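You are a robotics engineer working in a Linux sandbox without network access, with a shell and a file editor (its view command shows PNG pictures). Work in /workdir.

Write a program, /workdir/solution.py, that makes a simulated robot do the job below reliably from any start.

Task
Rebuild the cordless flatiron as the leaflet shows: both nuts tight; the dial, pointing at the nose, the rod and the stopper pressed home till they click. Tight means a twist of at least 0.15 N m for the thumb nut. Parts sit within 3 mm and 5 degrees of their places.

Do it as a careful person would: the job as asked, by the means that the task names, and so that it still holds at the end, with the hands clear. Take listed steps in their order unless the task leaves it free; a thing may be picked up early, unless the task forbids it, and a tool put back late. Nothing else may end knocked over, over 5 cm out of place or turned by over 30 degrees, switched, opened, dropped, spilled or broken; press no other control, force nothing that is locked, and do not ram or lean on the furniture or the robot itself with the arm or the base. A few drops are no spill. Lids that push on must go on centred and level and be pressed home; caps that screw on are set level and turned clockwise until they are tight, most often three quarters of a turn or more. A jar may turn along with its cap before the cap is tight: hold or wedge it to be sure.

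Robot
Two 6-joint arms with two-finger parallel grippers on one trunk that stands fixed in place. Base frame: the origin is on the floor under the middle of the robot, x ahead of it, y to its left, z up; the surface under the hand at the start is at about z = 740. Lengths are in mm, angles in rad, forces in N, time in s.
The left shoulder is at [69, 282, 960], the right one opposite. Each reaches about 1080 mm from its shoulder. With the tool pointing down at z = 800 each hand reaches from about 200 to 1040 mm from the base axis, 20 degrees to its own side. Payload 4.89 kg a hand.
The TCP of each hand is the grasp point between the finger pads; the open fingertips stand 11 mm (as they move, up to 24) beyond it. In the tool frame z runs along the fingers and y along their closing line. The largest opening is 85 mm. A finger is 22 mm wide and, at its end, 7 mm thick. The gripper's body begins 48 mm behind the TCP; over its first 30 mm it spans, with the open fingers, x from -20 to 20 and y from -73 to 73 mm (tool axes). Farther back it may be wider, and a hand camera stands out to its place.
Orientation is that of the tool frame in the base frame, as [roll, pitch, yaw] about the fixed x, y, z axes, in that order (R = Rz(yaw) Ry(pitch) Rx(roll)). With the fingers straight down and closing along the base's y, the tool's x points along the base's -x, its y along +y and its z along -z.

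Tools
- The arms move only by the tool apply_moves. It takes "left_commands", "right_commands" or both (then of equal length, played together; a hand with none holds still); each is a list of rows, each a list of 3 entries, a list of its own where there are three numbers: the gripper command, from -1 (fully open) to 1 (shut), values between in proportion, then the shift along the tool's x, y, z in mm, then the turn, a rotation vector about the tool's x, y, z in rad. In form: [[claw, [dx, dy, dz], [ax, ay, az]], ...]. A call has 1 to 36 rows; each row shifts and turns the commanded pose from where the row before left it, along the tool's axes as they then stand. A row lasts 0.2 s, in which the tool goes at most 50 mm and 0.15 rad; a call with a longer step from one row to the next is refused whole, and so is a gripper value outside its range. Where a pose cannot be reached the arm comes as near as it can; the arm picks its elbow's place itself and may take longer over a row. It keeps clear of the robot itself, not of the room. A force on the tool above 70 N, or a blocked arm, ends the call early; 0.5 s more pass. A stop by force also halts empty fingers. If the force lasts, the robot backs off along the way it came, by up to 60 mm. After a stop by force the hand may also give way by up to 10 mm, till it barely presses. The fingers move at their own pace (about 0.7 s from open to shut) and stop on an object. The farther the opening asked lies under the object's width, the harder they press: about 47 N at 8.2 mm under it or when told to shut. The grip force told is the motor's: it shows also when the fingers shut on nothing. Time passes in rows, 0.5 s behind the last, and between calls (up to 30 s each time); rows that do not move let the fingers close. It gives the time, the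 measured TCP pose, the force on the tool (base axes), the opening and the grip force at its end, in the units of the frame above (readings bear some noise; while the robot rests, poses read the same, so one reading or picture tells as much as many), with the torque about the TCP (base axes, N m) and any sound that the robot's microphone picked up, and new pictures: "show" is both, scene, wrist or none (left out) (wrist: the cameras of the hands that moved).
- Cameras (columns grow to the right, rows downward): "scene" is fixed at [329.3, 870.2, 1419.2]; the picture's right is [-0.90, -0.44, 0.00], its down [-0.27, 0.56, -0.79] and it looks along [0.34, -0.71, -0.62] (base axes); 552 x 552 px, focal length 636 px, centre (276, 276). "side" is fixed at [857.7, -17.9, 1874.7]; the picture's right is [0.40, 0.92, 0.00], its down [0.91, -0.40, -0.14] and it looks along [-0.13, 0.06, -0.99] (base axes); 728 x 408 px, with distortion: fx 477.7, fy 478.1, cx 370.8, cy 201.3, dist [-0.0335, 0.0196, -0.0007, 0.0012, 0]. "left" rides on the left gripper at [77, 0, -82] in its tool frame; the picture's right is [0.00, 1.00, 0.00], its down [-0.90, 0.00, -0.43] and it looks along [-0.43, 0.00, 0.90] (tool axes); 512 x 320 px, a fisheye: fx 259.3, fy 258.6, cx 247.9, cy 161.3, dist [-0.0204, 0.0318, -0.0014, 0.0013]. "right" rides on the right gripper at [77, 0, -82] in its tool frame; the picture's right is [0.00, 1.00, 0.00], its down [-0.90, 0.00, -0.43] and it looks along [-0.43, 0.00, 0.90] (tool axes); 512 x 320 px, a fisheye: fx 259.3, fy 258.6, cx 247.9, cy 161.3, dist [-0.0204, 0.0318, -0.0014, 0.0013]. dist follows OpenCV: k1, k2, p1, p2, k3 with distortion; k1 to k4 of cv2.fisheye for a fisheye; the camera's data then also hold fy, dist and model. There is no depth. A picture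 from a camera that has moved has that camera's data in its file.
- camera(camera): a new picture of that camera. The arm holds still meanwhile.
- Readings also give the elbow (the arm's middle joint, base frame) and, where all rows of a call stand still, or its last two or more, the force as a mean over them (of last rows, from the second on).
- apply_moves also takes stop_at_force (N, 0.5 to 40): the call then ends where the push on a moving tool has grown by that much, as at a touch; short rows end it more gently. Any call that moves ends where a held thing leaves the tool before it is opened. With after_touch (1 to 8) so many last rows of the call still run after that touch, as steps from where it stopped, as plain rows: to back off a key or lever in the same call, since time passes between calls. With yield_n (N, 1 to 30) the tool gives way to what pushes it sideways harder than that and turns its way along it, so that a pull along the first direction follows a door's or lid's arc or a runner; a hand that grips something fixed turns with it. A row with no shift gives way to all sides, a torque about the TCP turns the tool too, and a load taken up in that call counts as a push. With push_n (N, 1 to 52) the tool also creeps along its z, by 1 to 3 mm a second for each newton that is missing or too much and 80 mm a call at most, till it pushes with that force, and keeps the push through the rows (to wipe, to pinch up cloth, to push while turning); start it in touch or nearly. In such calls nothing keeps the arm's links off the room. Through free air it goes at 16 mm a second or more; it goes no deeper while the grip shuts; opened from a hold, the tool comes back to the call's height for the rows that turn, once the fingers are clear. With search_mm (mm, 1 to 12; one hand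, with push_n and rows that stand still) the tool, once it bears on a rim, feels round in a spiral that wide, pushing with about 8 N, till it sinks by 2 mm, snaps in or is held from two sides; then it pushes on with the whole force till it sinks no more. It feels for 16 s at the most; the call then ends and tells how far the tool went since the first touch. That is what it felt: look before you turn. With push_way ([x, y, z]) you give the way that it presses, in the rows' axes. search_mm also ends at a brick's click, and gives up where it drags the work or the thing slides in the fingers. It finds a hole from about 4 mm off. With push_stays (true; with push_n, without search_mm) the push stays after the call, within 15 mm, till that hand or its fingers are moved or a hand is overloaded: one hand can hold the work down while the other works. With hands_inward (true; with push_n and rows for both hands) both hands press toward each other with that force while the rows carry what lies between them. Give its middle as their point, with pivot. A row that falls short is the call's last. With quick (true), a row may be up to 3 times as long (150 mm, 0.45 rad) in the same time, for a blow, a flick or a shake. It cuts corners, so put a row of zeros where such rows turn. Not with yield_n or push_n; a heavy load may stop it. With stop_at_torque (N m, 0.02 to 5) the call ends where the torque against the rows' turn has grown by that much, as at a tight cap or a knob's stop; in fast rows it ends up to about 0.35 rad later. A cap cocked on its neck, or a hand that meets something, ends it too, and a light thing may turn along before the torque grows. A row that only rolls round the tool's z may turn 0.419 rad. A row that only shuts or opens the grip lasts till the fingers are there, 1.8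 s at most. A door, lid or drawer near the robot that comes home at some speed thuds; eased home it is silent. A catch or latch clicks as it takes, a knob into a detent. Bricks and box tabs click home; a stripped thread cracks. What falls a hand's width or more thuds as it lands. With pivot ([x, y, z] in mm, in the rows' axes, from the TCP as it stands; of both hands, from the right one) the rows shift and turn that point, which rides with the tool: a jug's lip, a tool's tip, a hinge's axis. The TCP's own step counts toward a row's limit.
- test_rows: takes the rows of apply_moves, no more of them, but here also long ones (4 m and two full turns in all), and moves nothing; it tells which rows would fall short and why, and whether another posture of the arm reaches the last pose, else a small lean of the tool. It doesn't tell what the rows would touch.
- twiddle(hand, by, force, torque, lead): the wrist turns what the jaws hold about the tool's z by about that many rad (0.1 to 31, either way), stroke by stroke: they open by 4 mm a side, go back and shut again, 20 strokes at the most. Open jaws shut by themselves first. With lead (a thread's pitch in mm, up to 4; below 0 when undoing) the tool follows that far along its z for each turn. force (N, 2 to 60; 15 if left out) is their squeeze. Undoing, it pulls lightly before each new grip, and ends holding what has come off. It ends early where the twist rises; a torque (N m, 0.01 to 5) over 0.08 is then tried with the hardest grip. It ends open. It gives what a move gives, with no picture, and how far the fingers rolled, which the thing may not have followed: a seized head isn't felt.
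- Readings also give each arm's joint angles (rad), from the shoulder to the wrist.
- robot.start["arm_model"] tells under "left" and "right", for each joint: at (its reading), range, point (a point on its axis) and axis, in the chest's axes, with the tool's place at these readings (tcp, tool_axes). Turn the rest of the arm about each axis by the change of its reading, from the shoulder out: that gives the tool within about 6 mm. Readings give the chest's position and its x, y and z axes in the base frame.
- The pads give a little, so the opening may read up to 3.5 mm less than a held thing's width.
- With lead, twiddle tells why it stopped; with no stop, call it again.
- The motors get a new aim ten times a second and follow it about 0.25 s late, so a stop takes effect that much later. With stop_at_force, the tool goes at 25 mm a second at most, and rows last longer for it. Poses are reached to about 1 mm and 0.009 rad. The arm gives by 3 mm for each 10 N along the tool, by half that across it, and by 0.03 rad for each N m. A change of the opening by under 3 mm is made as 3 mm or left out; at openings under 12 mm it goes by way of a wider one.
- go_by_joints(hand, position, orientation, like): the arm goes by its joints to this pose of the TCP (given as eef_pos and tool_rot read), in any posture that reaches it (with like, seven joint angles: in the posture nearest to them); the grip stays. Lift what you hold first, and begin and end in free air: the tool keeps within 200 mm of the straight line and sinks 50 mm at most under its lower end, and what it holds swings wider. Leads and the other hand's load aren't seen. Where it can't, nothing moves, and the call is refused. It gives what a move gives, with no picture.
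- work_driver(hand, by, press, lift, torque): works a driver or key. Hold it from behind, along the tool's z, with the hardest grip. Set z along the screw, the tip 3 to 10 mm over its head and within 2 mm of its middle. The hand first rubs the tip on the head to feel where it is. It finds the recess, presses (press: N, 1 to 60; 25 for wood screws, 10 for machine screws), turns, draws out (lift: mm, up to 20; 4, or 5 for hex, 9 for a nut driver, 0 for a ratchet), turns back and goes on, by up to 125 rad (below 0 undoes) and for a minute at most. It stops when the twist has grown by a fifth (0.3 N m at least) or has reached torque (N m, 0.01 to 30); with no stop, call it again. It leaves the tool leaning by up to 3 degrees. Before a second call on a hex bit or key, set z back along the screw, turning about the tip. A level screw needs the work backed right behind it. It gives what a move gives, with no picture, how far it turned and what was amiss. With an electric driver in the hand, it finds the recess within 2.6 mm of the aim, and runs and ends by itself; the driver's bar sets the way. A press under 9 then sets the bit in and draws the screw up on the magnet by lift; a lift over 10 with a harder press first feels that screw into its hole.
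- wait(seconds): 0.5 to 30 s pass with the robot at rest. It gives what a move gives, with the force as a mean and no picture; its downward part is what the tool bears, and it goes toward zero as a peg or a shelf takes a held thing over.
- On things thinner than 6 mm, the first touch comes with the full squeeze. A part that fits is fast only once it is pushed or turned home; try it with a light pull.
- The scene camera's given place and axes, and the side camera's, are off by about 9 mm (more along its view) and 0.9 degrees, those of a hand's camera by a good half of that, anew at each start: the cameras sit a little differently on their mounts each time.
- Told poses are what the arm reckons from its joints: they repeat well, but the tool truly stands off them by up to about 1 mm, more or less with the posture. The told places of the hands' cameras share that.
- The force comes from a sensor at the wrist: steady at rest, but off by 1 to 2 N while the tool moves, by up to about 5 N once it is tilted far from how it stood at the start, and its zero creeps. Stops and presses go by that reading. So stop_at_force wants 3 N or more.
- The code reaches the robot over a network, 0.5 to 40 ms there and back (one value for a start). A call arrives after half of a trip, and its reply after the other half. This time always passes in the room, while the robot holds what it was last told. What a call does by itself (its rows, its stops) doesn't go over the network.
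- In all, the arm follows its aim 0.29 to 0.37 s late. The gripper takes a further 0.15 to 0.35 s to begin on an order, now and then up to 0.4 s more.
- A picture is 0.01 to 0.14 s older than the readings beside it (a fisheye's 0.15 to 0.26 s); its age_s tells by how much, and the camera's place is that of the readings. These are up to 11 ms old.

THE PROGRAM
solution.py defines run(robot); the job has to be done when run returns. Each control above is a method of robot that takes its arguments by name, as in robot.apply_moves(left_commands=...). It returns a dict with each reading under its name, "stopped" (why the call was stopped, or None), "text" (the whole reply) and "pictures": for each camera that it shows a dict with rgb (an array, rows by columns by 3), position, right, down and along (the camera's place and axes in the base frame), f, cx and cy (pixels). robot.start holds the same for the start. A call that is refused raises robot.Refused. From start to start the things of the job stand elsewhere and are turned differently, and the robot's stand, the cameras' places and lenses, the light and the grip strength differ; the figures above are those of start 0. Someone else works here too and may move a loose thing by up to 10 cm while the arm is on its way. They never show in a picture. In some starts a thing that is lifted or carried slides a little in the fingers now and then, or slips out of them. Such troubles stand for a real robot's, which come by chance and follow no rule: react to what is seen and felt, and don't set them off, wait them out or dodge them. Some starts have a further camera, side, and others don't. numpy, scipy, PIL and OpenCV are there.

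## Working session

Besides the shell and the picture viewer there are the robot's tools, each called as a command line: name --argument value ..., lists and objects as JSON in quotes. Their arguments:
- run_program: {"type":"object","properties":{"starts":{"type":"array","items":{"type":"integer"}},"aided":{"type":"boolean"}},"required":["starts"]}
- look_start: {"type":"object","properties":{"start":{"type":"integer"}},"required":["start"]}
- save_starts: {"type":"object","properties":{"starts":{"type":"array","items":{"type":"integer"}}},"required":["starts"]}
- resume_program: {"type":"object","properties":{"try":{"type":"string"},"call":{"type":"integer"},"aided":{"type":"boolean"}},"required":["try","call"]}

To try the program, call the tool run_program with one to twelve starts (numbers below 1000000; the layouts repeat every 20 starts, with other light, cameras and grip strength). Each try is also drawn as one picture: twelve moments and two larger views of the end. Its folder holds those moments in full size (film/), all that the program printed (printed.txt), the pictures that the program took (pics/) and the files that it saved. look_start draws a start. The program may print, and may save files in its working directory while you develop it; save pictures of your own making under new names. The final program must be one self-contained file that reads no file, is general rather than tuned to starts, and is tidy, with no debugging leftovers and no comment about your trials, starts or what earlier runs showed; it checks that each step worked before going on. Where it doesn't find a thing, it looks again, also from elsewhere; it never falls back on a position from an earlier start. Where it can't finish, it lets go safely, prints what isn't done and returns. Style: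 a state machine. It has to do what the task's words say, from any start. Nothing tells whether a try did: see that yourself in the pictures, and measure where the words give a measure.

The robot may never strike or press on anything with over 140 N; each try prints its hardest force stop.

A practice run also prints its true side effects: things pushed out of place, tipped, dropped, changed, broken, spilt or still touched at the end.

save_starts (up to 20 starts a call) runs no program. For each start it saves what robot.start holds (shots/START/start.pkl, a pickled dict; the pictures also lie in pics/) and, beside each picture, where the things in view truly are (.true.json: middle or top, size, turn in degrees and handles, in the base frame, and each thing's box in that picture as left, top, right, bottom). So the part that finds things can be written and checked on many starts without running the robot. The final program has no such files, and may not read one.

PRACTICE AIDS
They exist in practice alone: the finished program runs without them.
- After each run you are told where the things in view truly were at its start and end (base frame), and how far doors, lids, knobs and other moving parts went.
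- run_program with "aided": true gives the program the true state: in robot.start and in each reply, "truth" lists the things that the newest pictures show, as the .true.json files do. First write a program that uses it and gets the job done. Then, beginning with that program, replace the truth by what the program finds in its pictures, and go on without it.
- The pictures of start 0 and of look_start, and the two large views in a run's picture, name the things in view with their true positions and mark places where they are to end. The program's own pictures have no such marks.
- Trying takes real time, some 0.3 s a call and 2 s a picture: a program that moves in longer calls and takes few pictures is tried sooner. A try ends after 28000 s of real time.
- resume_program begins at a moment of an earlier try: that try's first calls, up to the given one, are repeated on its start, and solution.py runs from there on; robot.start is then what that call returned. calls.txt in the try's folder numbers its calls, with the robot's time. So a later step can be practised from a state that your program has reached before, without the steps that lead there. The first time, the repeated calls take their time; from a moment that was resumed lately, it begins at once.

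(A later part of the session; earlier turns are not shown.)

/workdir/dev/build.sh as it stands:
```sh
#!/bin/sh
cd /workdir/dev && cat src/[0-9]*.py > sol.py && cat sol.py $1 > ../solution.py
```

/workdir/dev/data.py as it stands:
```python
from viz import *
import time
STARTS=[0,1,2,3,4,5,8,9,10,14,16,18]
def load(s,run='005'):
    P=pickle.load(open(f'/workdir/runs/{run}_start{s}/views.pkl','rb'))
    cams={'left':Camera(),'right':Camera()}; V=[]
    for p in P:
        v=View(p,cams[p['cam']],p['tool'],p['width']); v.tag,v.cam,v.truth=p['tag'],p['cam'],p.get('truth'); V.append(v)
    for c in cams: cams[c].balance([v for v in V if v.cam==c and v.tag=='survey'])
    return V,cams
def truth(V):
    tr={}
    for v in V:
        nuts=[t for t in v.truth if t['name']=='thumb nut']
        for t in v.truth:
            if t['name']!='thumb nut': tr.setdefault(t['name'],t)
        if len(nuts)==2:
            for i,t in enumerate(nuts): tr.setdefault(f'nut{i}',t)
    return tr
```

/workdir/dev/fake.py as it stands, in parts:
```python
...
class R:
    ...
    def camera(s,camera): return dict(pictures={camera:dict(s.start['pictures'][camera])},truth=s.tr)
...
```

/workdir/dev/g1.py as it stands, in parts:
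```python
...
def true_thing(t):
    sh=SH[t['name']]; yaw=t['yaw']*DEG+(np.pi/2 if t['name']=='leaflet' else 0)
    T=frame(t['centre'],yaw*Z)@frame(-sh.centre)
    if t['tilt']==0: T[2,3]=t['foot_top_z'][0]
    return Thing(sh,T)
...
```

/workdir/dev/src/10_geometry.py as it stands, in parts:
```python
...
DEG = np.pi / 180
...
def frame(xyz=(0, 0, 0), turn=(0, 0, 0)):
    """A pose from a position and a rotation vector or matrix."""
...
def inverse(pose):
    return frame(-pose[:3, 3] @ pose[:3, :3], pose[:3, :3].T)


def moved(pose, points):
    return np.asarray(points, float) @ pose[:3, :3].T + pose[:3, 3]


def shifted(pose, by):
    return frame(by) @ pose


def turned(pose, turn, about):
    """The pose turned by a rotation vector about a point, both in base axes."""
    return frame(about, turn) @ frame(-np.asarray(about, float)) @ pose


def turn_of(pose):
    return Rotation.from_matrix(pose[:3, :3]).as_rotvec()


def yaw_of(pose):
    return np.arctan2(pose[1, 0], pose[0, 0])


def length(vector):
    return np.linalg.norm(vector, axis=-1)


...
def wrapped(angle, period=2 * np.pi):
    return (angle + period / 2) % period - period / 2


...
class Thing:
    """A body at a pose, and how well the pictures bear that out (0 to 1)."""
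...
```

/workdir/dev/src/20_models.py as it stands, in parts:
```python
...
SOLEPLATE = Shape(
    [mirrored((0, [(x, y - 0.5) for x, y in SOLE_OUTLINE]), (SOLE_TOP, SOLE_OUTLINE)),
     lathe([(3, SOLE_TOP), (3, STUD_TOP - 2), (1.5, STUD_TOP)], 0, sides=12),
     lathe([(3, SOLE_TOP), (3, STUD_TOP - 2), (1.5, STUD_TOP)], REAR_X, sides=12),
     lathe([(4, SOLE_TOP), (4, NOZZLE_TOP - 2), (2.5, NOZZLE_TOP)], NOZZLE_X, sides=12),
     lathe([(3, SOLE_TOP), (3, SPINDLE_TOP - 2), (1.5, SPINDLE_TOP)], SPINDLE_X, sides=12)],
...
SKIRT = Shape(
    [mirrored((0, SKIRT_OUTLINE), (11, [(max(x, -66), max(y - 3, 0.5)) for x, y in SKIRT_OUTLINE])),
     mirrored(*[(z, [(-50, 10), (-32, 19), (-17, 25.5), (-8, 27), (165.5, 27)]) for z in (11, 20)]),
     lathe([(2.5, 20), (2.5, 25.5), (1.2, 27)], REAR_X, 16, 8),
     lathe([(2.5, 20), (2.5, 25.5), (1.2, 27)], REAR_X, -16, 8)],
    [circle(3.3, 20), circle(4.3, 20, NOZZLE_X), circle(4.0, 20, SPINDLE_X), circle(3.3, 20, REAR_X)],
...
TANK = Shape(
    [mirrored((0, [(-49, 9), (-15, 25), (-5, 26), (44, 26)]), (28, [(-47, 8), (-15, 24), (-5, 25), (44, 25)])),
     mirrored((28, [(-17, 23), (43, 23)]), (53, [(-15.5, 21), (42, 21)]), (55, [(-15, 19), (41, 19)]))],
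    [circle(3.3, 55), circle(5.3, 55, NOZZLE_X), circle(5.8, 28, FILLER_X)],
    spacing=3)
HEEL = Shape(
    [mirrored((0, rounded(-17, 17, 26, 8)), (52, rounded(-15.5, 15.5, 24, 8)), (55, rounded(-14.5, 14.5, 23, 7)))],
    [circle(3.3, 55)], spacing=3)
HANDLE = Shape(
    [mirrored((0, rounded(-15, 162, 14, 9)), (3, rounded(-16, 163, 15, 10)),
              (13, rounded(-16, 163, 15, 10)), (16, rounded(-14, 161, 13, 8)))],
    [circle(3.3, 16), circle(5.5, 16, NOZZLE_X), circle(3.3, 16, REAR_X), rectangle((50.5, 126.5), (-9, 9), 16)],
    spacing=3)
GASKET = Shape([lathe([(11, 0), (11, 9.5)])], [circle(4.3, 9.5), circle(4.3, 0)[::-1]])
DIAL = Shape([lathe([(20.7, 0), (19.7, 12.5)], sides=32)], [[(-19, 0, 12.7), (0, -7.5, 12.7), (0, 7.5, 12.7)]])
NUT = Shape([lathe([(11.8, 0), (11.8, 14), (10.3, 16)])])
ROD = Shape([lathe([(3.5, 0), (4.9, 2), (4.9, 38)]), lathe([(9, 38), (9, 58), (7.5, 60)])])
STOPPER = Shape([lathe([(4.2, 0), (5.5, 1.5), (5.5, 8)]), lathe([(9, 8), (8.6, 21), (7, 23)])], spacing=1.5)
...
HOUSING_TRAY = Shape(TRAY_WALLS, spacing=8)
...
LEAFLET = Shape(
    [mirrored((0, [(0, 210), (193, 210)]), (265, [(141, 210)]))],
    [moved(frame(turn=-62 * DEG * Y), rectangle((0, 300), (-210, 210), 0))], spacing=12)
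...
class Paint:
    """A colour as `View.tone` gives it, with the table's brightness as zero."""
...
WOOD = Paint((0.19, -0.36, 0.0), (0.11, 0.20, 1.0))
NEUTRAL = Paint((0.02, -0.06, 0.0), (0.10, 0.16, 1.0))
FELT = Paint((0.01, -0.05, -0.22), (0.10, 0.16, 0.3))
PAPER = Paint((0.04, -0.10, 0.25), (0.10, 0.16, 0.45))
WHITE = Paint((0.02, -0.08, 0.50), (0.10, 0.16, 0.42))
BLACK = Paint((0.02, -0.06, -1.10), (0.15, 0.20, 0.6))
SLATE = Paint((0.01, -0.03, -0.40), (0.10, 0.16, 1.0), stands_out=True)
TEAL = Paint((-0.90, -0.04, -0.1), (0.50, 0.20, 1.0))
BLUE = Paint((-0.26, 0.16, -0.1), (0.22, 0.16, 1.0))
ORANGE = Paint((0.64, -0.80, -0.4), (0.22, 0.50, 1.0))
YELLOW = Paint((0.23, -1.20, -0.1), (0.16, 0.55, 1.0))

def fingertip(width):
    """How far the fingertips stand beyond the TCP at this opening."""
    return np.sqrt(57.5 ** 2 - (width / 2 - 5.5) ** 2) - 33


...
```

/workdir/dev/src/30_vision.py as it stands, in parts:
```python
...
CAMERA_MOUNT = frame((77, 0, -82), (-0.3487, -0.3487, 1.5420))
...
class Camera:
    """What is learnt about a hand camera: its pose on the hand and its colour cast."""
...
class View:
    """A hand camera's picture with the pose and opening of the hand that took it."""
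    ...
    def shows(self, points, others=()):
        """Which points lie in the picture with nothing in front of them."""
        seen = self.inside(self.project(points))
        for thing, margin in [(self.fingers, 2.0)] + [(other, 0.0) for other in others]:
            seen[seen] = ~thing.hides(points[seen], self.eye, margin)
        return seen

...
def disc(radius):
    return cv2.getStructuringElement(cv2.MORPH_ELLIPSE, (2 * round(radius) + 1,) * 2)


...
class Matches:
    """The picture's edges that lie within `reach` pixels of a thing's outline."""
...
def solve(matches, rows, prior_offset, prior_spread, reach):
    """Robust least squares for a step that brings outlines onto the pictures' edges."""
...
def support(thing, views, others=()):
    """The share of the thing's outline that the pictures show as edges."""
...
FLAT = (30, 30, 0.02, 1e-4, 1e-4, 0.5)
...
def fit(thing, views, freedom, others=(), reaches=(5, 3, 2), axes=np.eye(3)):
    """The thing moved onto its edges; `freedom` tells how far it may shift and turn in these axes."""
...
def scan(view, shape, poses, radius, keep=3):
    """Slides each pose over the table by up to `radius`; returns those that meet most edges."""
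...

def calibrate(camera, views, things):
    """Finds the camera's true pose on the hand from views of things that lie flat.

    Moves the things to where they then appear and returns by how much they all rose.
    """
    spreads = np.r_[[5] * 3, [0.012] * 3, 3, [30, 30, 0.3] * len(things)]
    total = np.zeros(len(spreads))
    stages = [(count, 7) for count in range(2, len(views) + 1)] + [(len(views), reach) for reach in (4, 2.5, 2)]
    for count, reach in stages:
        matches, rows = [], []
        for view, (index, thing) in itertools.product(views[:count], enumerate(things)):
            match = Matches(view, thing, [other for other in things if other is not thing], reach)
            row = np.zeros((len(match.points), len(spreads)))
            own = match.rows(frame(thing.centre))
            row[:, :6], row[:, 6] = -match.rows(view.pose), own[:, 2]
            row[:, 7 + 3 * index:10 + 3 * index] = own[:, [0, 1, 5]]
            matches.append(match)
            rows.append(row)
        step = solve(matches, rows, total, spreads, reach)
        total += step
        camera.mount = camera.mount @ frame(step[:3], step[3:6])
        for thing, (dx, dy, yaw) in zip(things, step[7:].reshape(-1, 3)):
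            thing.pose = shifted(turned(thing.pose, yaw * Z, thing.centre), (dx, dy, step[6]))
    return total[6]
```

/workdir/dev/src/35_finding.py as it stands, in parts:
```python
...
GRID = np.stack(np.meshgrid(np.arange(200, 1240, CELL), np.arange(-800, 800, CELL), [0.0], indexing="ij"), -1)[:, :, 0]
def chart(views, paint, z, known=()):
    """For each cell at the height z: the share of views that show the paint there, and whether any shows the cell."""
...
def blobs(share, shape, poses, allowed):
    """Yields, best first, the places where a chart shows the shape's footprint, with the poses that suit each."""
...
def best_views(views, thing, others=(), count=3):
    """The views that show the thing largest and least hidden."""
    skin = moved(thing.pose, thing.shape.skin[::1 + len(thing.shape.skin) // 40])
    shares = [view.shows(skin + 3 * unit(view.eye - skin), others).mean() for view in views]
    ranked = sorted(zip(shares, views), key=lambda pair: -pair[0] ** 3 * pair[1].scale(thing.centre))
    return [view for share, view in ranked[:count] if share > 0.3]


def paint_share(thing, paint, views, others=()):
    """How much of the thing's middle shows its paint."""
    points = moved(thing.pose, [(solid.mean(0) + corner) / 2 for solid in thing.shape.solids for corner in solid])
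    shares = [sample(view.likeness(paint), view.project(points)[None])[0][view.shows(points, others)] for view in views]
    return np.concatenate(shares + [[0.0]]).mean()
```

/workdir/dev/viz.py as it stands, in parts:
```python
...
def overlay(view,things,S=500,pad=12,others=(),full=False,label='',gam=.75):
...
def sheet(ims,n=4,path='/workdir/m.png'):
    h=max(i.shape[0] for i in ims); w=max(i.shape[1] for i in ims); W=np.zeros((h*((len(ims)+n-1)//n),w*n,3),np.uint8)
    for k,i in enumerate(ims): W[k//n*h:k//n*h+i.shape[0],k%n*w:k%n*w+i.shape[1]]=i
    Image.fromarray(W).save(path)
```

View /workdir/m.png

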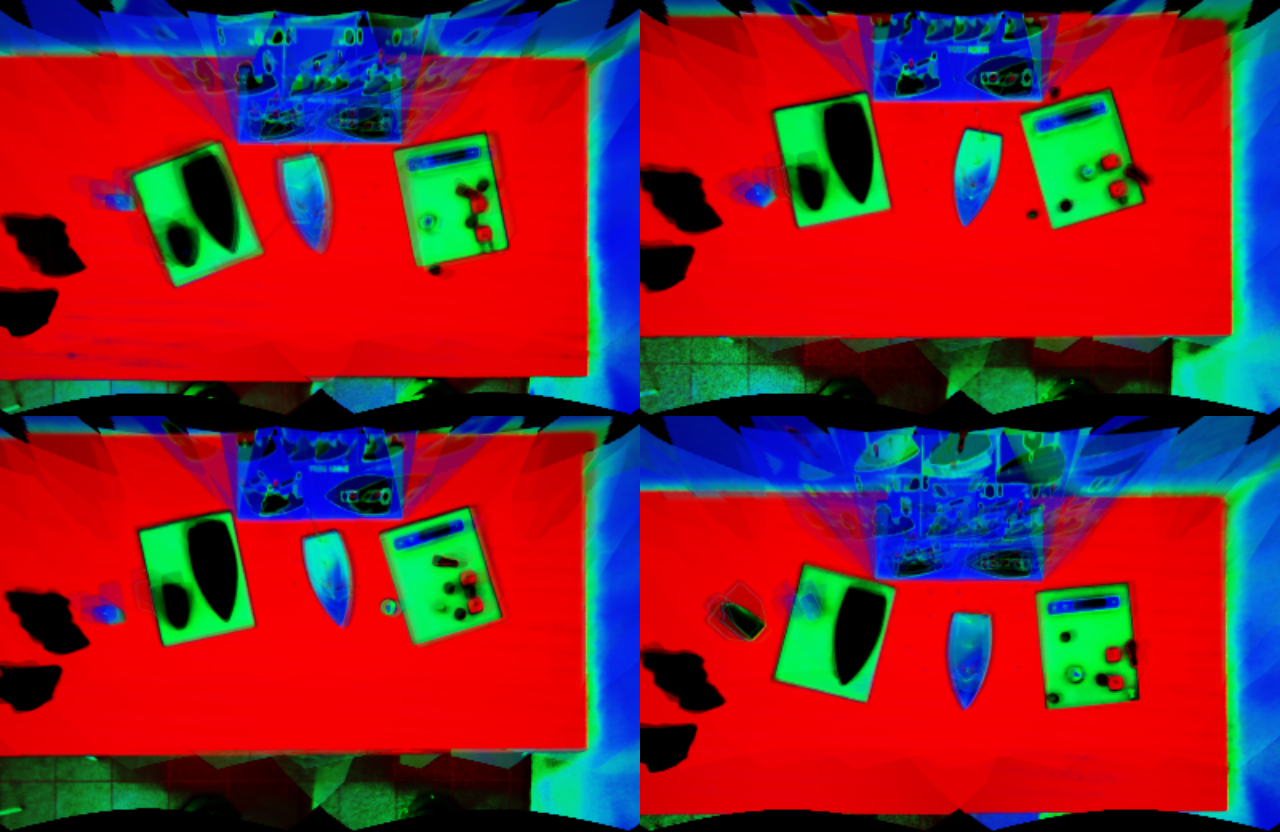

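```bash
cd /workdir/dev; cat >> src/35_finding.py <<'EOF'
def resting(shape, turn, yaw=0.0, place=(0, 0, 0)):
    """The pose of a shape that lies on the place, turned so and then by yaw."""
    pose = frame(turn=yaw * Z) @ frame(turn=turn) @ frame(-shape.centre)
    return shifted(pose, place - moved(pose, shape.corners)[:, 2].min() * Z)


def rest_poses(kind):
    """The ways a thing may lie at the origin, in steps of yaw that move its outline by a few mm."""
    poses = []
    for turn in kind.rests:
        period = kind.period if abs(frame(turn=turn)[2, 2]) > 0.99 else 2 * np.pi
        count = max(1, round(period / np.clip(7 / kind.shape.radius, 4 * DEG, 18 * DEG)))
        poses += [resting(kind.shape, turn, yaw) for yaw in np.arange(count) * period / count]
    return poses


def find(kind, views, known, floor, allowed):
    """The best match for a kind of thing among the allowed cells, or None; floor(point) is the height it lies at."""
    poses = rest_poses(kind)
    middle = min(moved(poses[0], kind.shape.centre)[2], 0.5 * np.ptp(kind.shape.solids[0][:, 2]) + 10, 30)
    share = chart(views, kind.paint, floor(np.zeros(3)) + kind.chart_height, known)[0]
    found = []
    for place, suited in itertools.islice(blobs(share, kind.shape, poses, allowed), 8):
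        suited = [shifted(pose, place + floor(place) * Z) for pose in (poses if kind.shape.radius < 50 else suited)]
        near = best_views(views, Thing(kind.shape, suited[0]), known)
        near = [view for view in near if view.camera is near[0].camera]
        for guess in scan(near[0], kind.shape, suited, 18) if near else []:
            thing = fit(guess, near, FLAT, known)
            thing.painted = paint_share(thing, kind.paint, near, known); thing.edges = thing.score
            thing.score *= min(1.0, 2.5 * thing.painted / kind.painted)
            found.append(thing)
    return sorted(found, key=lambda thing: -thing.score)


EOF
python - <<'EOF'
p='src/20_models.py'; s=open(p).read()
s=s.replace('''def fingertip(width):''','''@dataclass(frozen=True, eq=False)
class Kind:
    """How a thing looks and lies: `period` is the turn about its z after which it looks the same."""
    shape: Shape
    paint: Paint
    chart_height: float
    period: float = 2 * np.pi
    rests: tuple = (0 * Y,)
    painted: float = 1.0


KINDS = {
    "leaflet": Kind(LEAFLET, PAPER, 5),
    "tray": Kind(HOUSING_TRAY, FELT, 6, np.pi),
    "soleplate": Kind(SOLEPLATE, NEUTRAL, 8, painted=0.7),
    "skirt": Kind(SKIRT, TEAL, 14),
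    "tank": Kind(TANK, BLUE, 25),
    "heel block": Kind(HEEL, WHITE, 45, np.pi),
    "handle": Kind(HANDLE, WHITE, 18, painted=0.6),
    "dial": Kind(DIAL, WHITE, 16, painted=0.1),
    "gasket": Kind(GASKET, ORANGE, 10, 0.0),
    "nut": Kind(NUT, BLACK, 14, 0.0),
    "rod": Kind(ROD, YELLOW, 13, 0.0, (84 * DEG * Y,)),
    "stopper": Kind(STOPPER, SLATE, 14, 0.0, (92 * DEG * Y, np.pi * Y, 0 * Y), painted=0.6),
}


def fingertip(width):''')
open(p,'w').write(s)
EOF
sh build.sh; cat > t3.py <<'EOF'
from data import *
import sys
TN={'leaflet':['leaflet'],'tray':['housing tray','fittings tray'],'soleplate':['soleplate'],'skirt':['iron skirt'],'tank':['water tank'],'heel block':['heel block'],'handle':['iron handle'],'dial':['thermostat dial'],'gasket':['steam gasket'],'nut':['nut0','nut1'],'rod':['anti-scale rod'],'stopper':['filler stopper']}
def err(k,t,tr):
    c=[tr[n] for n in TN[k] if n in tr]
    if not c: return 0,0
    b=min(c,key=lambda q:length((q['centre']-t.centre)[:2])); T=true_thing(b)
    return length((b['centre']-t.centre)[:2]), (wrapped(yaw_of(t.pose)-yaw_of(T.pose),KINDS[k].period)/DEG if KINDS[k].period else 0)
if __name__=='__main__':
  for s in map(int,sys.argv[1:]):
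    V,c=load(s); tr=truth(V); S=[v for v in V if v.tag=='survey']; t0=time.time()
    wood=chart(S,WOOD,740)[0]>.85; wood=cv2.morphologyEx(wood.astype(np.uint8),cv2.MORPH_OPEN,disc(3)); P=GRID[wood>0]
    lo,hi=np.percentile(P,[.2,99.8],axis=0); allowed=((GRID>=lo)&(GRID<=hi)).all(-1)
    known=[]; trays=[]
    def floor(p): return 746 if any((np.abs(moved(inverse(t.pose),p)[:2])<(125,155)).all() for t in trays) else 740
    out=[]
    for k in ['leaflet','tray','tray','skirt','tank','soleplate','handle','heel block','gasket','rod','dial','nut','nut','stopper']:
        f=find(KINDS[k],S,known,floor if k!='tray' else lambda p:740,allowed&(np.all([length((GRID-t.centre)[...,:2])>200 for t in trays],0) if k=='tray' else True))
        if not f: out.append(k+' NONE'); continue
        t=f[0]; e=err(k,t,tr); bad=[q.score for q in f if err(k,q,tr)[0]>15 or abs(err(k,q,tr)[1])>20]
        out.append(f"{k[:5]} {e[0]:.0f}/{e[1]:.0f}{'!!' if e[0]>15 or abs(e[1])>10 else ''} e{t.edges*100:.0f}p{t.painted*100:.0f}f{max(bad+[0])*100:.0f}")
        (trays if k=='tray' else known).append(t)
    print(s,round(time.time()-t0),' | '.join(out),flush=True)
    pickle.dump((known,trays),open(f'/tmp/found{s}.pkl','wb'))
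EOF
export OMP_NUM_THREADS=1 OPENBLAS_NUM_THREADS=1; (python t3.py 0 1 2 3 4 5 & python t3.py 8 9 10 14 16 18; wait)
```

```text
0 15 leafl 101/178!! e32p71f32 | tray 5/-0 e46p32f19 | tray 1/-0 e58p24f19 | skirt 2/0 e58p97f35 | tank 0/1 e46p98f33 | solep 3/-0 e52p68f28 | handl 2/0 e65p43f42 | heel  2/-2 e52p78f51 | gaske 3/0 e61p98f0 | rod 4/0 e58p94f48 | dial 205/-6!! e32p63f32 | nut 4/0 e78p48f25 | nut 3/0 e74p97f25 | stopp 88/0!! e34p57f34
8 15 leafl 208/1!! e43p34f36 | tray 10/0 e51p33f21 | tray 7/0 e69p10f15 | skirt 7/0 e64p99f38 | tank 7/-0 e56p98f40 | solep 6/0 e54p79f31 | handl 1/0 e63p41f55 | heel  7/3 e73p80f53 | gaske 7/0 e55p89f0 | rod 2/0 e52p80f43 | dial 268/-106!! e39p45f39 | nut 4/0 e54p99f23 | nut 5/0 e49p99f23 | stopp 246/0!! e34p66f34
1 16 leafl 170/-97!! e33p33f27 | tray 3/-1 e65p31f25 | tray 3/-1 e52p37f25 | skirt 8/-1 e45p95f29 | tank 6/-2 e37p97f36 | solep 271/89!! e24p63f24 | handl 4/-1 e59p36f48 | heel  6/2 e53p69f42 | gaske 4/0 e70p93f0 | rod 4/0 e56p84f45 | dial 421/165!! e35p50f35 | nut 3/0 e74p99f23 | nut 4/0 e71p96f34 | stopp 896/0!! e37p47f37
9 16 leafl 206/-112!! e24p48f24 | tray 12/0 e42p45f18 | tray 8/0 e55p22f15 | skirt 8/-0 e47p92f29 | tank 8/-1 e50p99f33 | solep 296/-16!! e23p75f23 | handl 7/0 e66p36f54 | heel  8/0 e66p90f36 | gaske 7/0 e66p96f0 | rod 7/0 e65p99f42 | dial 232/7!! e30p89f30 | nut 7/0 e77p78f27 | nut 6/0 e76p78f27 | stopp 245/0!! e24p42f24
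10 16 leafl 110/-132!! e20p60f20 | tray 7/-0 e49p40f24 | tray 3/1 e52p27f19 | skirt 3/1 e57p93f34 | tank 4/-1 e40p92f27 | solep 2/-0 e48p71f37 | handl 4/-1 e47p30f43 | heel  1/2 e50p73f38 | gaske 3/0 e58p89f0 | rod 5/0 e53p90f44 | dial 577/-84!! e32p31f32 | nut 2/0 e50p80f24 | nut 4/0 e49p74f24 | stopp 100/0!! e36p37f36
2 16 leafl 3/-0 e77p71f38 | tray 8/0 e49p35f15 | tray 8/-0 e42p33f14 | skirt 4/-1 e52p99f29 | tank 1/1 e49p97f37 | solep 5/-0 e63p64f31 | handl 3/0 e64p43f53 | heel  3/-2 e59p83f34 | gaske 3/0 e60p96f0 | rod 3/0 e52p96f40 | dial 1145/-103!! e19p7f19 | nut 2/0 e74p98f23 | nut 4/0 e62p95f23 | stopp 712/0!! e26p47f26
14 18 leafl 82/7!! e27p50f27 | tray 6/-0 e48p32f15 | tray 5/-1 e62p21f16 | skirt 1/-0 e65p96f38 | tank 0/0 e61p97f42 | solep 4/-0 e42p84f25 | handl 403/-15!! e40p63f40 | heel  0/-1 e77p76f41 | gaske 5/0 e52p90f0 | rod 4/0 e49p92f40 | dial 198/-7!! e28p64f28 | nut 4/0 e46p93f29 | nut 2/0 e46p93f29 | stopp 4/0 e32p39f27
3 19 leafl 109/-1!! e45p75f45 | tray 9/1 e51p33f18 | tray 7/-0 e60p15f19 | skirt 5/0 e58p99f33 | tank 8/-1 e51p97f36 | solep 3/0 e67p61f33 | handl 4/1 e64p41f54 | heel  8/1 e54p82f40 | gaske 2/0 e64p92f0 | rod 5/0 e51p97f35 | dial 538/167!! e32p79f32 | nut 2/0 e65p73f35 | nut 231/0!! e35p56f35 | stopp 240/0!! e49p65f49
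16 16 leafl 91/-180!! e42p37f39 | tray 8/1 e59p31f30 | tray 12/0 e48p18f17 | skirt 2/-0 e48p99f29 | tank 9/1 e40p97f33 | solep 11/-0 e46p80f29 | handl 10/1 e52p20f40 | heel  6/-1 e54p64f39 | gaske 5/0 e65p94f0 | rod 5/0 e61p97f42 | dial 491/-33!! e25p80f25 | nut 5/0 e67p99f22 | nut 5/0 e62p98f27 | stopp 625/0!! e30p62f30
4 16 leafl 319/2!! e37p77f37 | tray 11/0 e57p46f24 | tray 6/-0 e61p10f13 | skirt 7/-0 e70p88f41 | tank 6/-0 e66p95f50 | solep 5/1 e68p67f35 | handl 5/0 e58p40f41 | heel  6/1 e66p75f56 | gaske 5/0 e78p97f0 | rod 5/0 e70p93f48 | dial 293/19!! e30p32f30 | nut 5/0 e75p93f37 | nut 7/0 e70p82f37 | stopp 762/0!! e39p78f39
18 17 leafl 11/-0 e80p70f46 | tray 2/-2 e38p30f15 | tray 7/2 e41p21f11 | skirt 12/-0 e64p99f40 | tank 11/1 e60p97f40 | solep 5/-0 e59p74f27 | handl 3/-0 e60p38f48 | heel  11/-0 e80p89f39 | gaske 3/0 e59p94f0 | rod 2/0 e60p97f43 | dial 1191/102!! e24p3f20 | nut 2/0 e62p98f20 | nut 3/0 e58p90f25 | stopp 7/0 e33p51f32
5 16 leafl 74/-173!! e38p67f38 | tray 9/0 e42p39f23 | tray 7/2 e40p25f20 | skirt 6/-1 e50p91f27 | tank 7/0 e55p96f38 | solep 1/-0 e67p57f32 | handl 2/0 e66p35f55 | heel  7/-1 e79p88f51 | gaske 2/0 e81p95f0 | rod 2/0 e66p96f46 | dial 246/140!! e35p54f35 | nut 2/0 e83p99f20 | nut 1/0 e81p85f20 | stopp 791/0!! e31p90f31
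```

```bash
cd /workdir/dev; python - <<'EOF'
p='src/35_finding.py'; s=open(p).read()
s=s.replace("    middle = min(moved(poses[0], kind.shape.centre)[2], 0.5 * np.ptp(kind.shape.solids[0][:, 2]) + 10, 30)\n","")
s=s.replace("kind.chart_height, known)[0]\n","kind.chart_height, known)[0] * allowed\n")
open(p,'w').write(s)
p='src/20_models.py'; s=open(p).read()
s=s.replace("PAPER = Paint((0.04, -0.10, 0.25), (0.10, 0.16, 0.45))","PRINT = Paint((-0.30, -0.02, 0.0), (0.70, 0.22, 2.5))").replace("LEAFLET, PAPER","LEAFLET, PRINT")
open(p,'w').write(s)
s=open('t3.py').read()
s=s.replace("['leaflet','tray','tray',","['tray','tray','leaflet',").replace("f=find(KINDS[k],S,known,","f=find(KINDS[k],S,known+(trays if k in('leaflet','soleplate','tray') else []),")
s=s.replace("out.append(f\"{k[:5]} {e","(k in('leaflet','dial','stopper') or e[0]>15 or abs(e[1])>10) and out.append(f\"{k[:5]} {e")
open('t3.py','w').write(s)
EOF
sh build.sh; export OMP_NUM_THREADS=1 OPENBLAS_NUM_THREADS=1; (python t3.py 0 1 2 3 4 5 & python t3.py 8 9 10 14 16 18; wait)
```

```text
8 17 leafl 4/0 e78p63f61 | dial 6/1 e51p20f43 | stopp 246/0!! e34p66f34
0 17 leafl 13/0 e70p82f65 | dial 3/-2 e57p24f45 | stopp 88/0!! e34p57f34
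9 17 leafl 6/-0 e73p86f50 | dial 6/2 e51p16f38 | stopp 245/0!! e24p42f24
1 18 leafl 4/-0 e69p81f60 | dial 5/-3 e53p25f38 | stopp 896/0!! e37p47f37
10 16 leafl 4/0 e64p86f52 | dial 5/2 e47p16f41 | stopp 286/0!! e27p51f27
2 18 leafl 3/-0 e77p83f41 | dial 1102/105!! e22p1f3 | stopp 712/0!! e26p47f26
14 17 leafl 3/-0 e82p56f41 | dial 1109/20!! e29p0f2 | stopp 665/0!! e27p49f27
3 18 leafl 8/-1 e79p63f35 | dial 5/-1 e53p19f39 | stopp 240/0!! e49p65f49
16 16 leafl 9/-0 e61p81f42 | dial 6/-1 e60p16f47 | stopp 721/0!! e30p95f30
4 16 leafl 4/0 e76p80f45 | dial 6/-4 e52p24f40 | stopp 762/0!! e38p78f38
18 16 leafl 11/-0 e80p83f45 | dial 1199/109!! e19p11f19 | stopp 7/0 e33p51f32
5 15 leafl 6/-0 e87p71f49 | dial 1/3 e64p19f51 | stopp 791/0!! e31p90f31
```

```bash
cd /workdir/dev; python - <<'EOF'
p='src/30_vision.py'; s=open(p).read()
a=s.index("def calibrate(")
s=s[:a]+'''def sighting(view, thing, others, radius):
    """Matches for a thing that this view may show up to `radius` mm off its place."""
    seen = fit(scan(view, thing.shape, [thing.pose], radius)[0], [view], FLAT, others, (4, 2))
    match = Matches(view, seen, others, 2)
    displaced = match.points - moved(thing.pose @ inverse(seen.pose), match.points)
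    match.offsets = match.offsets + (match.slopes * displaced).sum(1, keepdims=True)
    return match


def calibrate(camera, views, things, others):
    """Finds the camera's true pose on the hand from views of things that lie flat.

    Moves the things to where they then appear and returns by how much they all rose.
    """
    spreads = np.r_[[5] * 3, [0.012] * 3, 3, [30, 30, 0.3] * len(things)]
    total = np.zeros(len(spreads))
    pairs = [(view, index) for view in views for index, thing in enumerate(things)
             if view.shows(thing.corners, others).mean() > 0.7]
    for radius, reach in ((18, 25), (8, 6), (0, 2.5), (0, 2)):
        matches, rows = [], []
        for view, index in pairs:
            thing, around = things[index], things[:index] + things[index + 1:] + others
            match = sighting(view, thing, around, radius) if radius else Matches(view, thing, around, reach)
            row = np.zeros((len(match.points), len(spreads)))
            own = match.rows(frame(thing.centre))
            row[:, :6], row[:, 6] = -match.rows(view.pose), own[:, 2]
            row[:, 7 + 3 * index:10 + 3 * index] = own[:, [0, 1, 5]]
            matches.append(match)
            rows.append(row)
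        step = solve(matches, rows, total, spreads, reach)
        total += step
        camera.mount = camera.mount @ frame(step[:3], step[3:6])
        for thing, (dx, dy, yaw) in zip(things, step[7:].reshape(-1, 3)):
            thing.pose = shifted(turned(thing.pose, yaw * Z, thing.centre), (dx, dy, step[6]))
    return total[6]


'''
open(p,'w').write(s)
EOF
sh build.sh; cat > t1.py <<'EOF'
from viz import *
import time
REF={(6,'l'):[-0.4,1.2,-1.1,-10.8,-6.6,1.7],(6,'r'):[-1.1,4.1,-0.4,-4.4,1.7,-8],(17,'l'):[5.1,-1.2,-3.6,0.4,5.4,-3.6],(17,'r'):[5.4,-1.3,-1.2,-7.7,-1.5,3.9]}
for s in (6,17):
    P=pickle.load(open(f'../runs/004_start{s}/views.pkl','rb'))
    for h,idx,names in (('l',[31,21,22,23,20,30,24,26,18,19,27],['iron skirt','water tank','heel block','soleplate']),('r',[16,0,13,15,14,17,1,2,3,4,6],['iron handle','thermostat dial','steam gasket','soleplate','thumb nut'])):
        if s==17 and idx[0]==31: idx=[21,22,23,20,24,18,19]
        cam=Camera(); V=[View(P[i],cam,frame(*P[i]['tool']),85) for i in idx]
        tr={t['name']:t for i in idx for t in P[i]['truth']}
        T=[true_thing(tr[n]) for n in names if n in tr]; T0=[t.centre for t in T]
        t0=time.time(); dz=calibrate(cam,V,T,[]); r=np.array(REF[s,h]); ref=CAMERA_MOUNT@frame(r[:3],r[3:]/1000); d=cam.mount@inverse(ref)
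        print(s,h,'err at tcp',d[:3,3],'at 100',moved(d,[0,0,100])-[0,0,100],turn_of(d)*1000,'dz',round(dz,2),round(time.time()-t0,1),[round(float(support(t,V,[o for o in T if o is not t])),2) for t in T])
EOF
cat > t4.py <<'EOF'
from data import *
import sys
for s in map(int,sys.argv[1:]):
    V,c=load(s); tr=truth(V); t0=time.time()
    for h,names in (('left',['iron skirt','water tank','heel block','soleplate']),('right',['iron handle','steam gasket','nut0','nut1','soleplate'])):
        T=[true_thing(tr[n]) for n in names if n in tr]; T0=[t.centre for t in T]
        for t in T: t.pose=shifted(t.pose,np.r_[np.random.normal(0,4,2),0])
        W=[v for v in V if v.cam==h and v.tag in('survey','calib')]
        dz=calibrate(c[h],W,T,[true_thing(tr['leaflet'])]); d=inverse(CAMERA_MOUNT)@c[h].mount
        print(s,h[0],d[:3,3].round(1),(turn_of(d)*1000).round(1),'dz %.1f'%dz,*[(t.centre-q)[:2].round(1) for t,q in zip(T,T0)],round(time.time()-t0),flush=True)
    pickle.dump({h:c[h].mount for h in c},open(f'mount{s}.pkl','wb'))
EOF
export OMP_NUM_THREADS=1 OPENBLAS_NUM_THREADS=1; python t1.py; (python t4.py 0 1 2 3 4 5 & python t4.py 8 9 10 14 16 18; wait)
```

```text
6 l err at tcp [-0.91  0.03  1.19] at 100 [-0.54 -0.03  1.19] [ 0.61  3.7  -2.6 ] dz -0.7 1.1 [0.62, 0.6, 0.51, 0.65]
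6 r err at tcp [-0.03 -0.23 -0.66] at 100 [ 0.23 -0.2  -0.66] [-0.31  2.69  1.73] dz 0.54 0.9 [0.81, 0.51, 0.82, 0.66, 0.75]
17 l err at tcp [ 0.31 -0.15  0.22] at 100 [-0.12 -0.12  0.22] [-0.29 -4.39  3.99] dz -0.55 0.7 [0.61, 0.59, 0.45, 0.47]
17 r err at tcp [ 0.08 -0.13 -1.27] at 100 [ 0.37 -0.2  -1.27] [0.68 2.95 1.06] dz 0.99 1.0 [0.75, 0.53, 0.81, 0.61, 0.73]
8 l [2.3 3.  1.4] [-3.8  6.7  5.8] dz 0.5 [-0.3  0.2] [0.9 0.4] [0.7 0.1] [ 1.1 -0.7] 1
0 l [-1.3 -1.5  6.7] [1.8 8.2 2.6] dz -0.7 [-0.4 -0.3] [-0.2  0.2] [0.  0.4] [ 0.8 -0.1] 1
8 r [-0.4 -2.8 -9.8] [-0.6 -4.2  0. ] dz 0.0 [ 0.1 -0.3] [ 0.7 -0.4] [0.2 0.1] [ 0.4 -0.2] [0.  0.6] 2
0 r [-2.6 -1.1  4.2] [-7.4  8.  -3.7] dz 0.0 [ 0.4 -0.1] [-0.3 -0.1] [-0.6 -0.7] [-0.2  0.2] [-0.2  0.6] 2
9 l [ 5.1  1.4 -2.6] [-2.3  3.7  0.9] dz -0.2 [-1.1  0.1] [-0.5  0.5] [-0.7  0.2] [ 0.1 -1.3] 1
1 l [ 2.3  4.9 11.1] [ 1.1  5.5 -2.3] dz -0.4 [-0.9 -0.4] [-0.1  0.6] [0.5 0.8] [ 0.3 -0.8] 1
9 r [ 5.1  3.4 -1.6] [-3.3  0.7  0.3] dz 0.6 [0.1 0.4] [-0.4  0.1] [-0.  -0.2] [0.1 0.4] [-0.2  1.2] 2
1 r [-1.2  0.7  0.1] [ 3.7 -6.3 -8.9] dz 0.3 [-0.6 -0. ] [-1.  -0.4] [ 0.3 -0.8] [ 0.4 -0.7] [-0.6  0.3] 2
10 l [1.9 1.4 5.8] [ 2.5 -4.7 -0.1] dz -0.0 [-1.   0.5] [0.6 0.7] [0.2 0.3] [ 0.6 -1.2] 1
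2 l [-0.5  1.1 -3.6] [-2.   5.7 -8.5] dz -0.3 [-1.9  0.4] [-0.6  0.1] [-0.4  0.5] [-0.2 -0.8] 1
10 r [ 0.2  1.4 -7.5] [-6.8 -5.   1.9] dz 0.6 [-0.   0.6] [-1.  -0.1] [-0.9  0.7] [-0.1  0.8] [0.2 0.9] 3
2 r [-2.5  1.   4.5] [ 7.4 -2.3  1.2] dz 0.5 [0.7 0.8] [1.1 0.1] [0.1 0.6] [0.4 0.3] [-0.3  1. ] 3
14 l [-1.2  0.8 -0.7] [ 0.6  2.6 -2.7] dz 1.1 [-0.7 -0.5] [-0.3 -0. ] [-0.2 -0.1] [ 0.7 -0.5] 1
3 l [-4.3 -3.3  0.7] [ 0.1 -4.5 -7. ] dz 0.1 [-1.5 -0. ] [-0.1 -0.3] [-0.7 -0.7] [ 0.6 -0.8] 1
14 r [-2.  -0.2 -9.5] [ -2.3   1.1 -11. ] dz 0.3 [0.  0.9] [-0.2  0.2] [-0.1  0.3] [ 0.6 -0. ] [-0.7  1.1] 2
3 r [ 2.7 -0.9  3.5] [ 4.2 -5.1  5.4] dz 0.2 [-0.8  0.2] [-0.5 -0.2] [-0.4  0.1] [-0.5  0.4] [-0.3  0.4] 2
16 l [  3.2  -5.  -11.5] [ 1.7 -5.7 -2.6] dz -0.6 [-1.   0.2] [0.4 0.4] [-0.2  1.2] [1.3 0.4] 1
4 l [-3.3  1.5  2.5] [-4.7 -0.3  6.5] dz -1.4 [-1.8 -0.4] [-0.1 -0.6] [0.1 0.3] [-0.8 -0.3] 1
16 r [7.  0.1 1.6] [ 3.8 -5.5  9.5] dz 0.3 [0.4 0.2] [-0.1  0.4] [0.3 0.4] [0.3 1. ] [-0.2  1.9] 2
4 r [ 2.8  2.7 -0.8] [-1.8  3.6  4.3] dz -0.1 [0.7 0.6] [ 0.1 -0.4] [-0.4 -0.7] [0.1 0.6] [-0.8  1.9] 2
18 l [5.7 5.4 2.8] [-2.9  3.7 -0.4] dz -1.1 [-1.8 -0.1] [-0.5 -0.2] [-0.8 -0.3] [-0.9 -0.7] 1
5 l [-1.3  6.4 -1.8] [ 2.2 -7.  -0.4] dz -0.6 [0.6 0.2] [0.1 1.2] [0.3 0.1] [-0.2 -1.5] 1
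18 r [-1.3 -8.  -0.1] [-10.7   2.6  -6.7] dz 0.4 [-0.3  0.1] [-1.1 -0.1] [-0.6  0.8] [-0.5 -0.2] [-0.6  1.9] 2
5 r [-1.2 -2.5 -2.1] [-8.6  7.5 -2.6] dz 0.3 [0.4 1. ] [-0.8  0.4] [0. 1.] [0.1 0.1] [-0.9  0.7] 2
```

```bash
cd /workdir/dev; cat >> data.py <<'EOF'
def loadc(s):
    V,c=load(s); m=pickle.load(open(f'/workdir/dev/mount{s}.pkl','rb'))
    for h in c: c[h].mount=m[h]
    return V,truth(V)
EOF
cat > t5.py <<'EOF'
from data import *
import sys
ims=[]
s=int(sys.argv[1]); V,tr=loadc(s)
for n in sys.argv[2:]:
    W=[v for v in V if v.tag.endswith(n)]; t=true_thing(tr[n]); C=best_views([v for v in V if v.tag=='calib' and v.cam==W[0].cam],t,count=4)
    t=fit(t,W+C,FLAT); print(n,t.score)
    ims+=[overlay(v,[t],S=480) for v in W+C[:1]]
sheet(ims,3)
EOF
python t5.py 1 'iron skirt' 'water tank' 'heel block'
```

```text
iron skirt 0.6230001687022323
water tank 0.5724889489300201
heel block 0.6946194963312171
```

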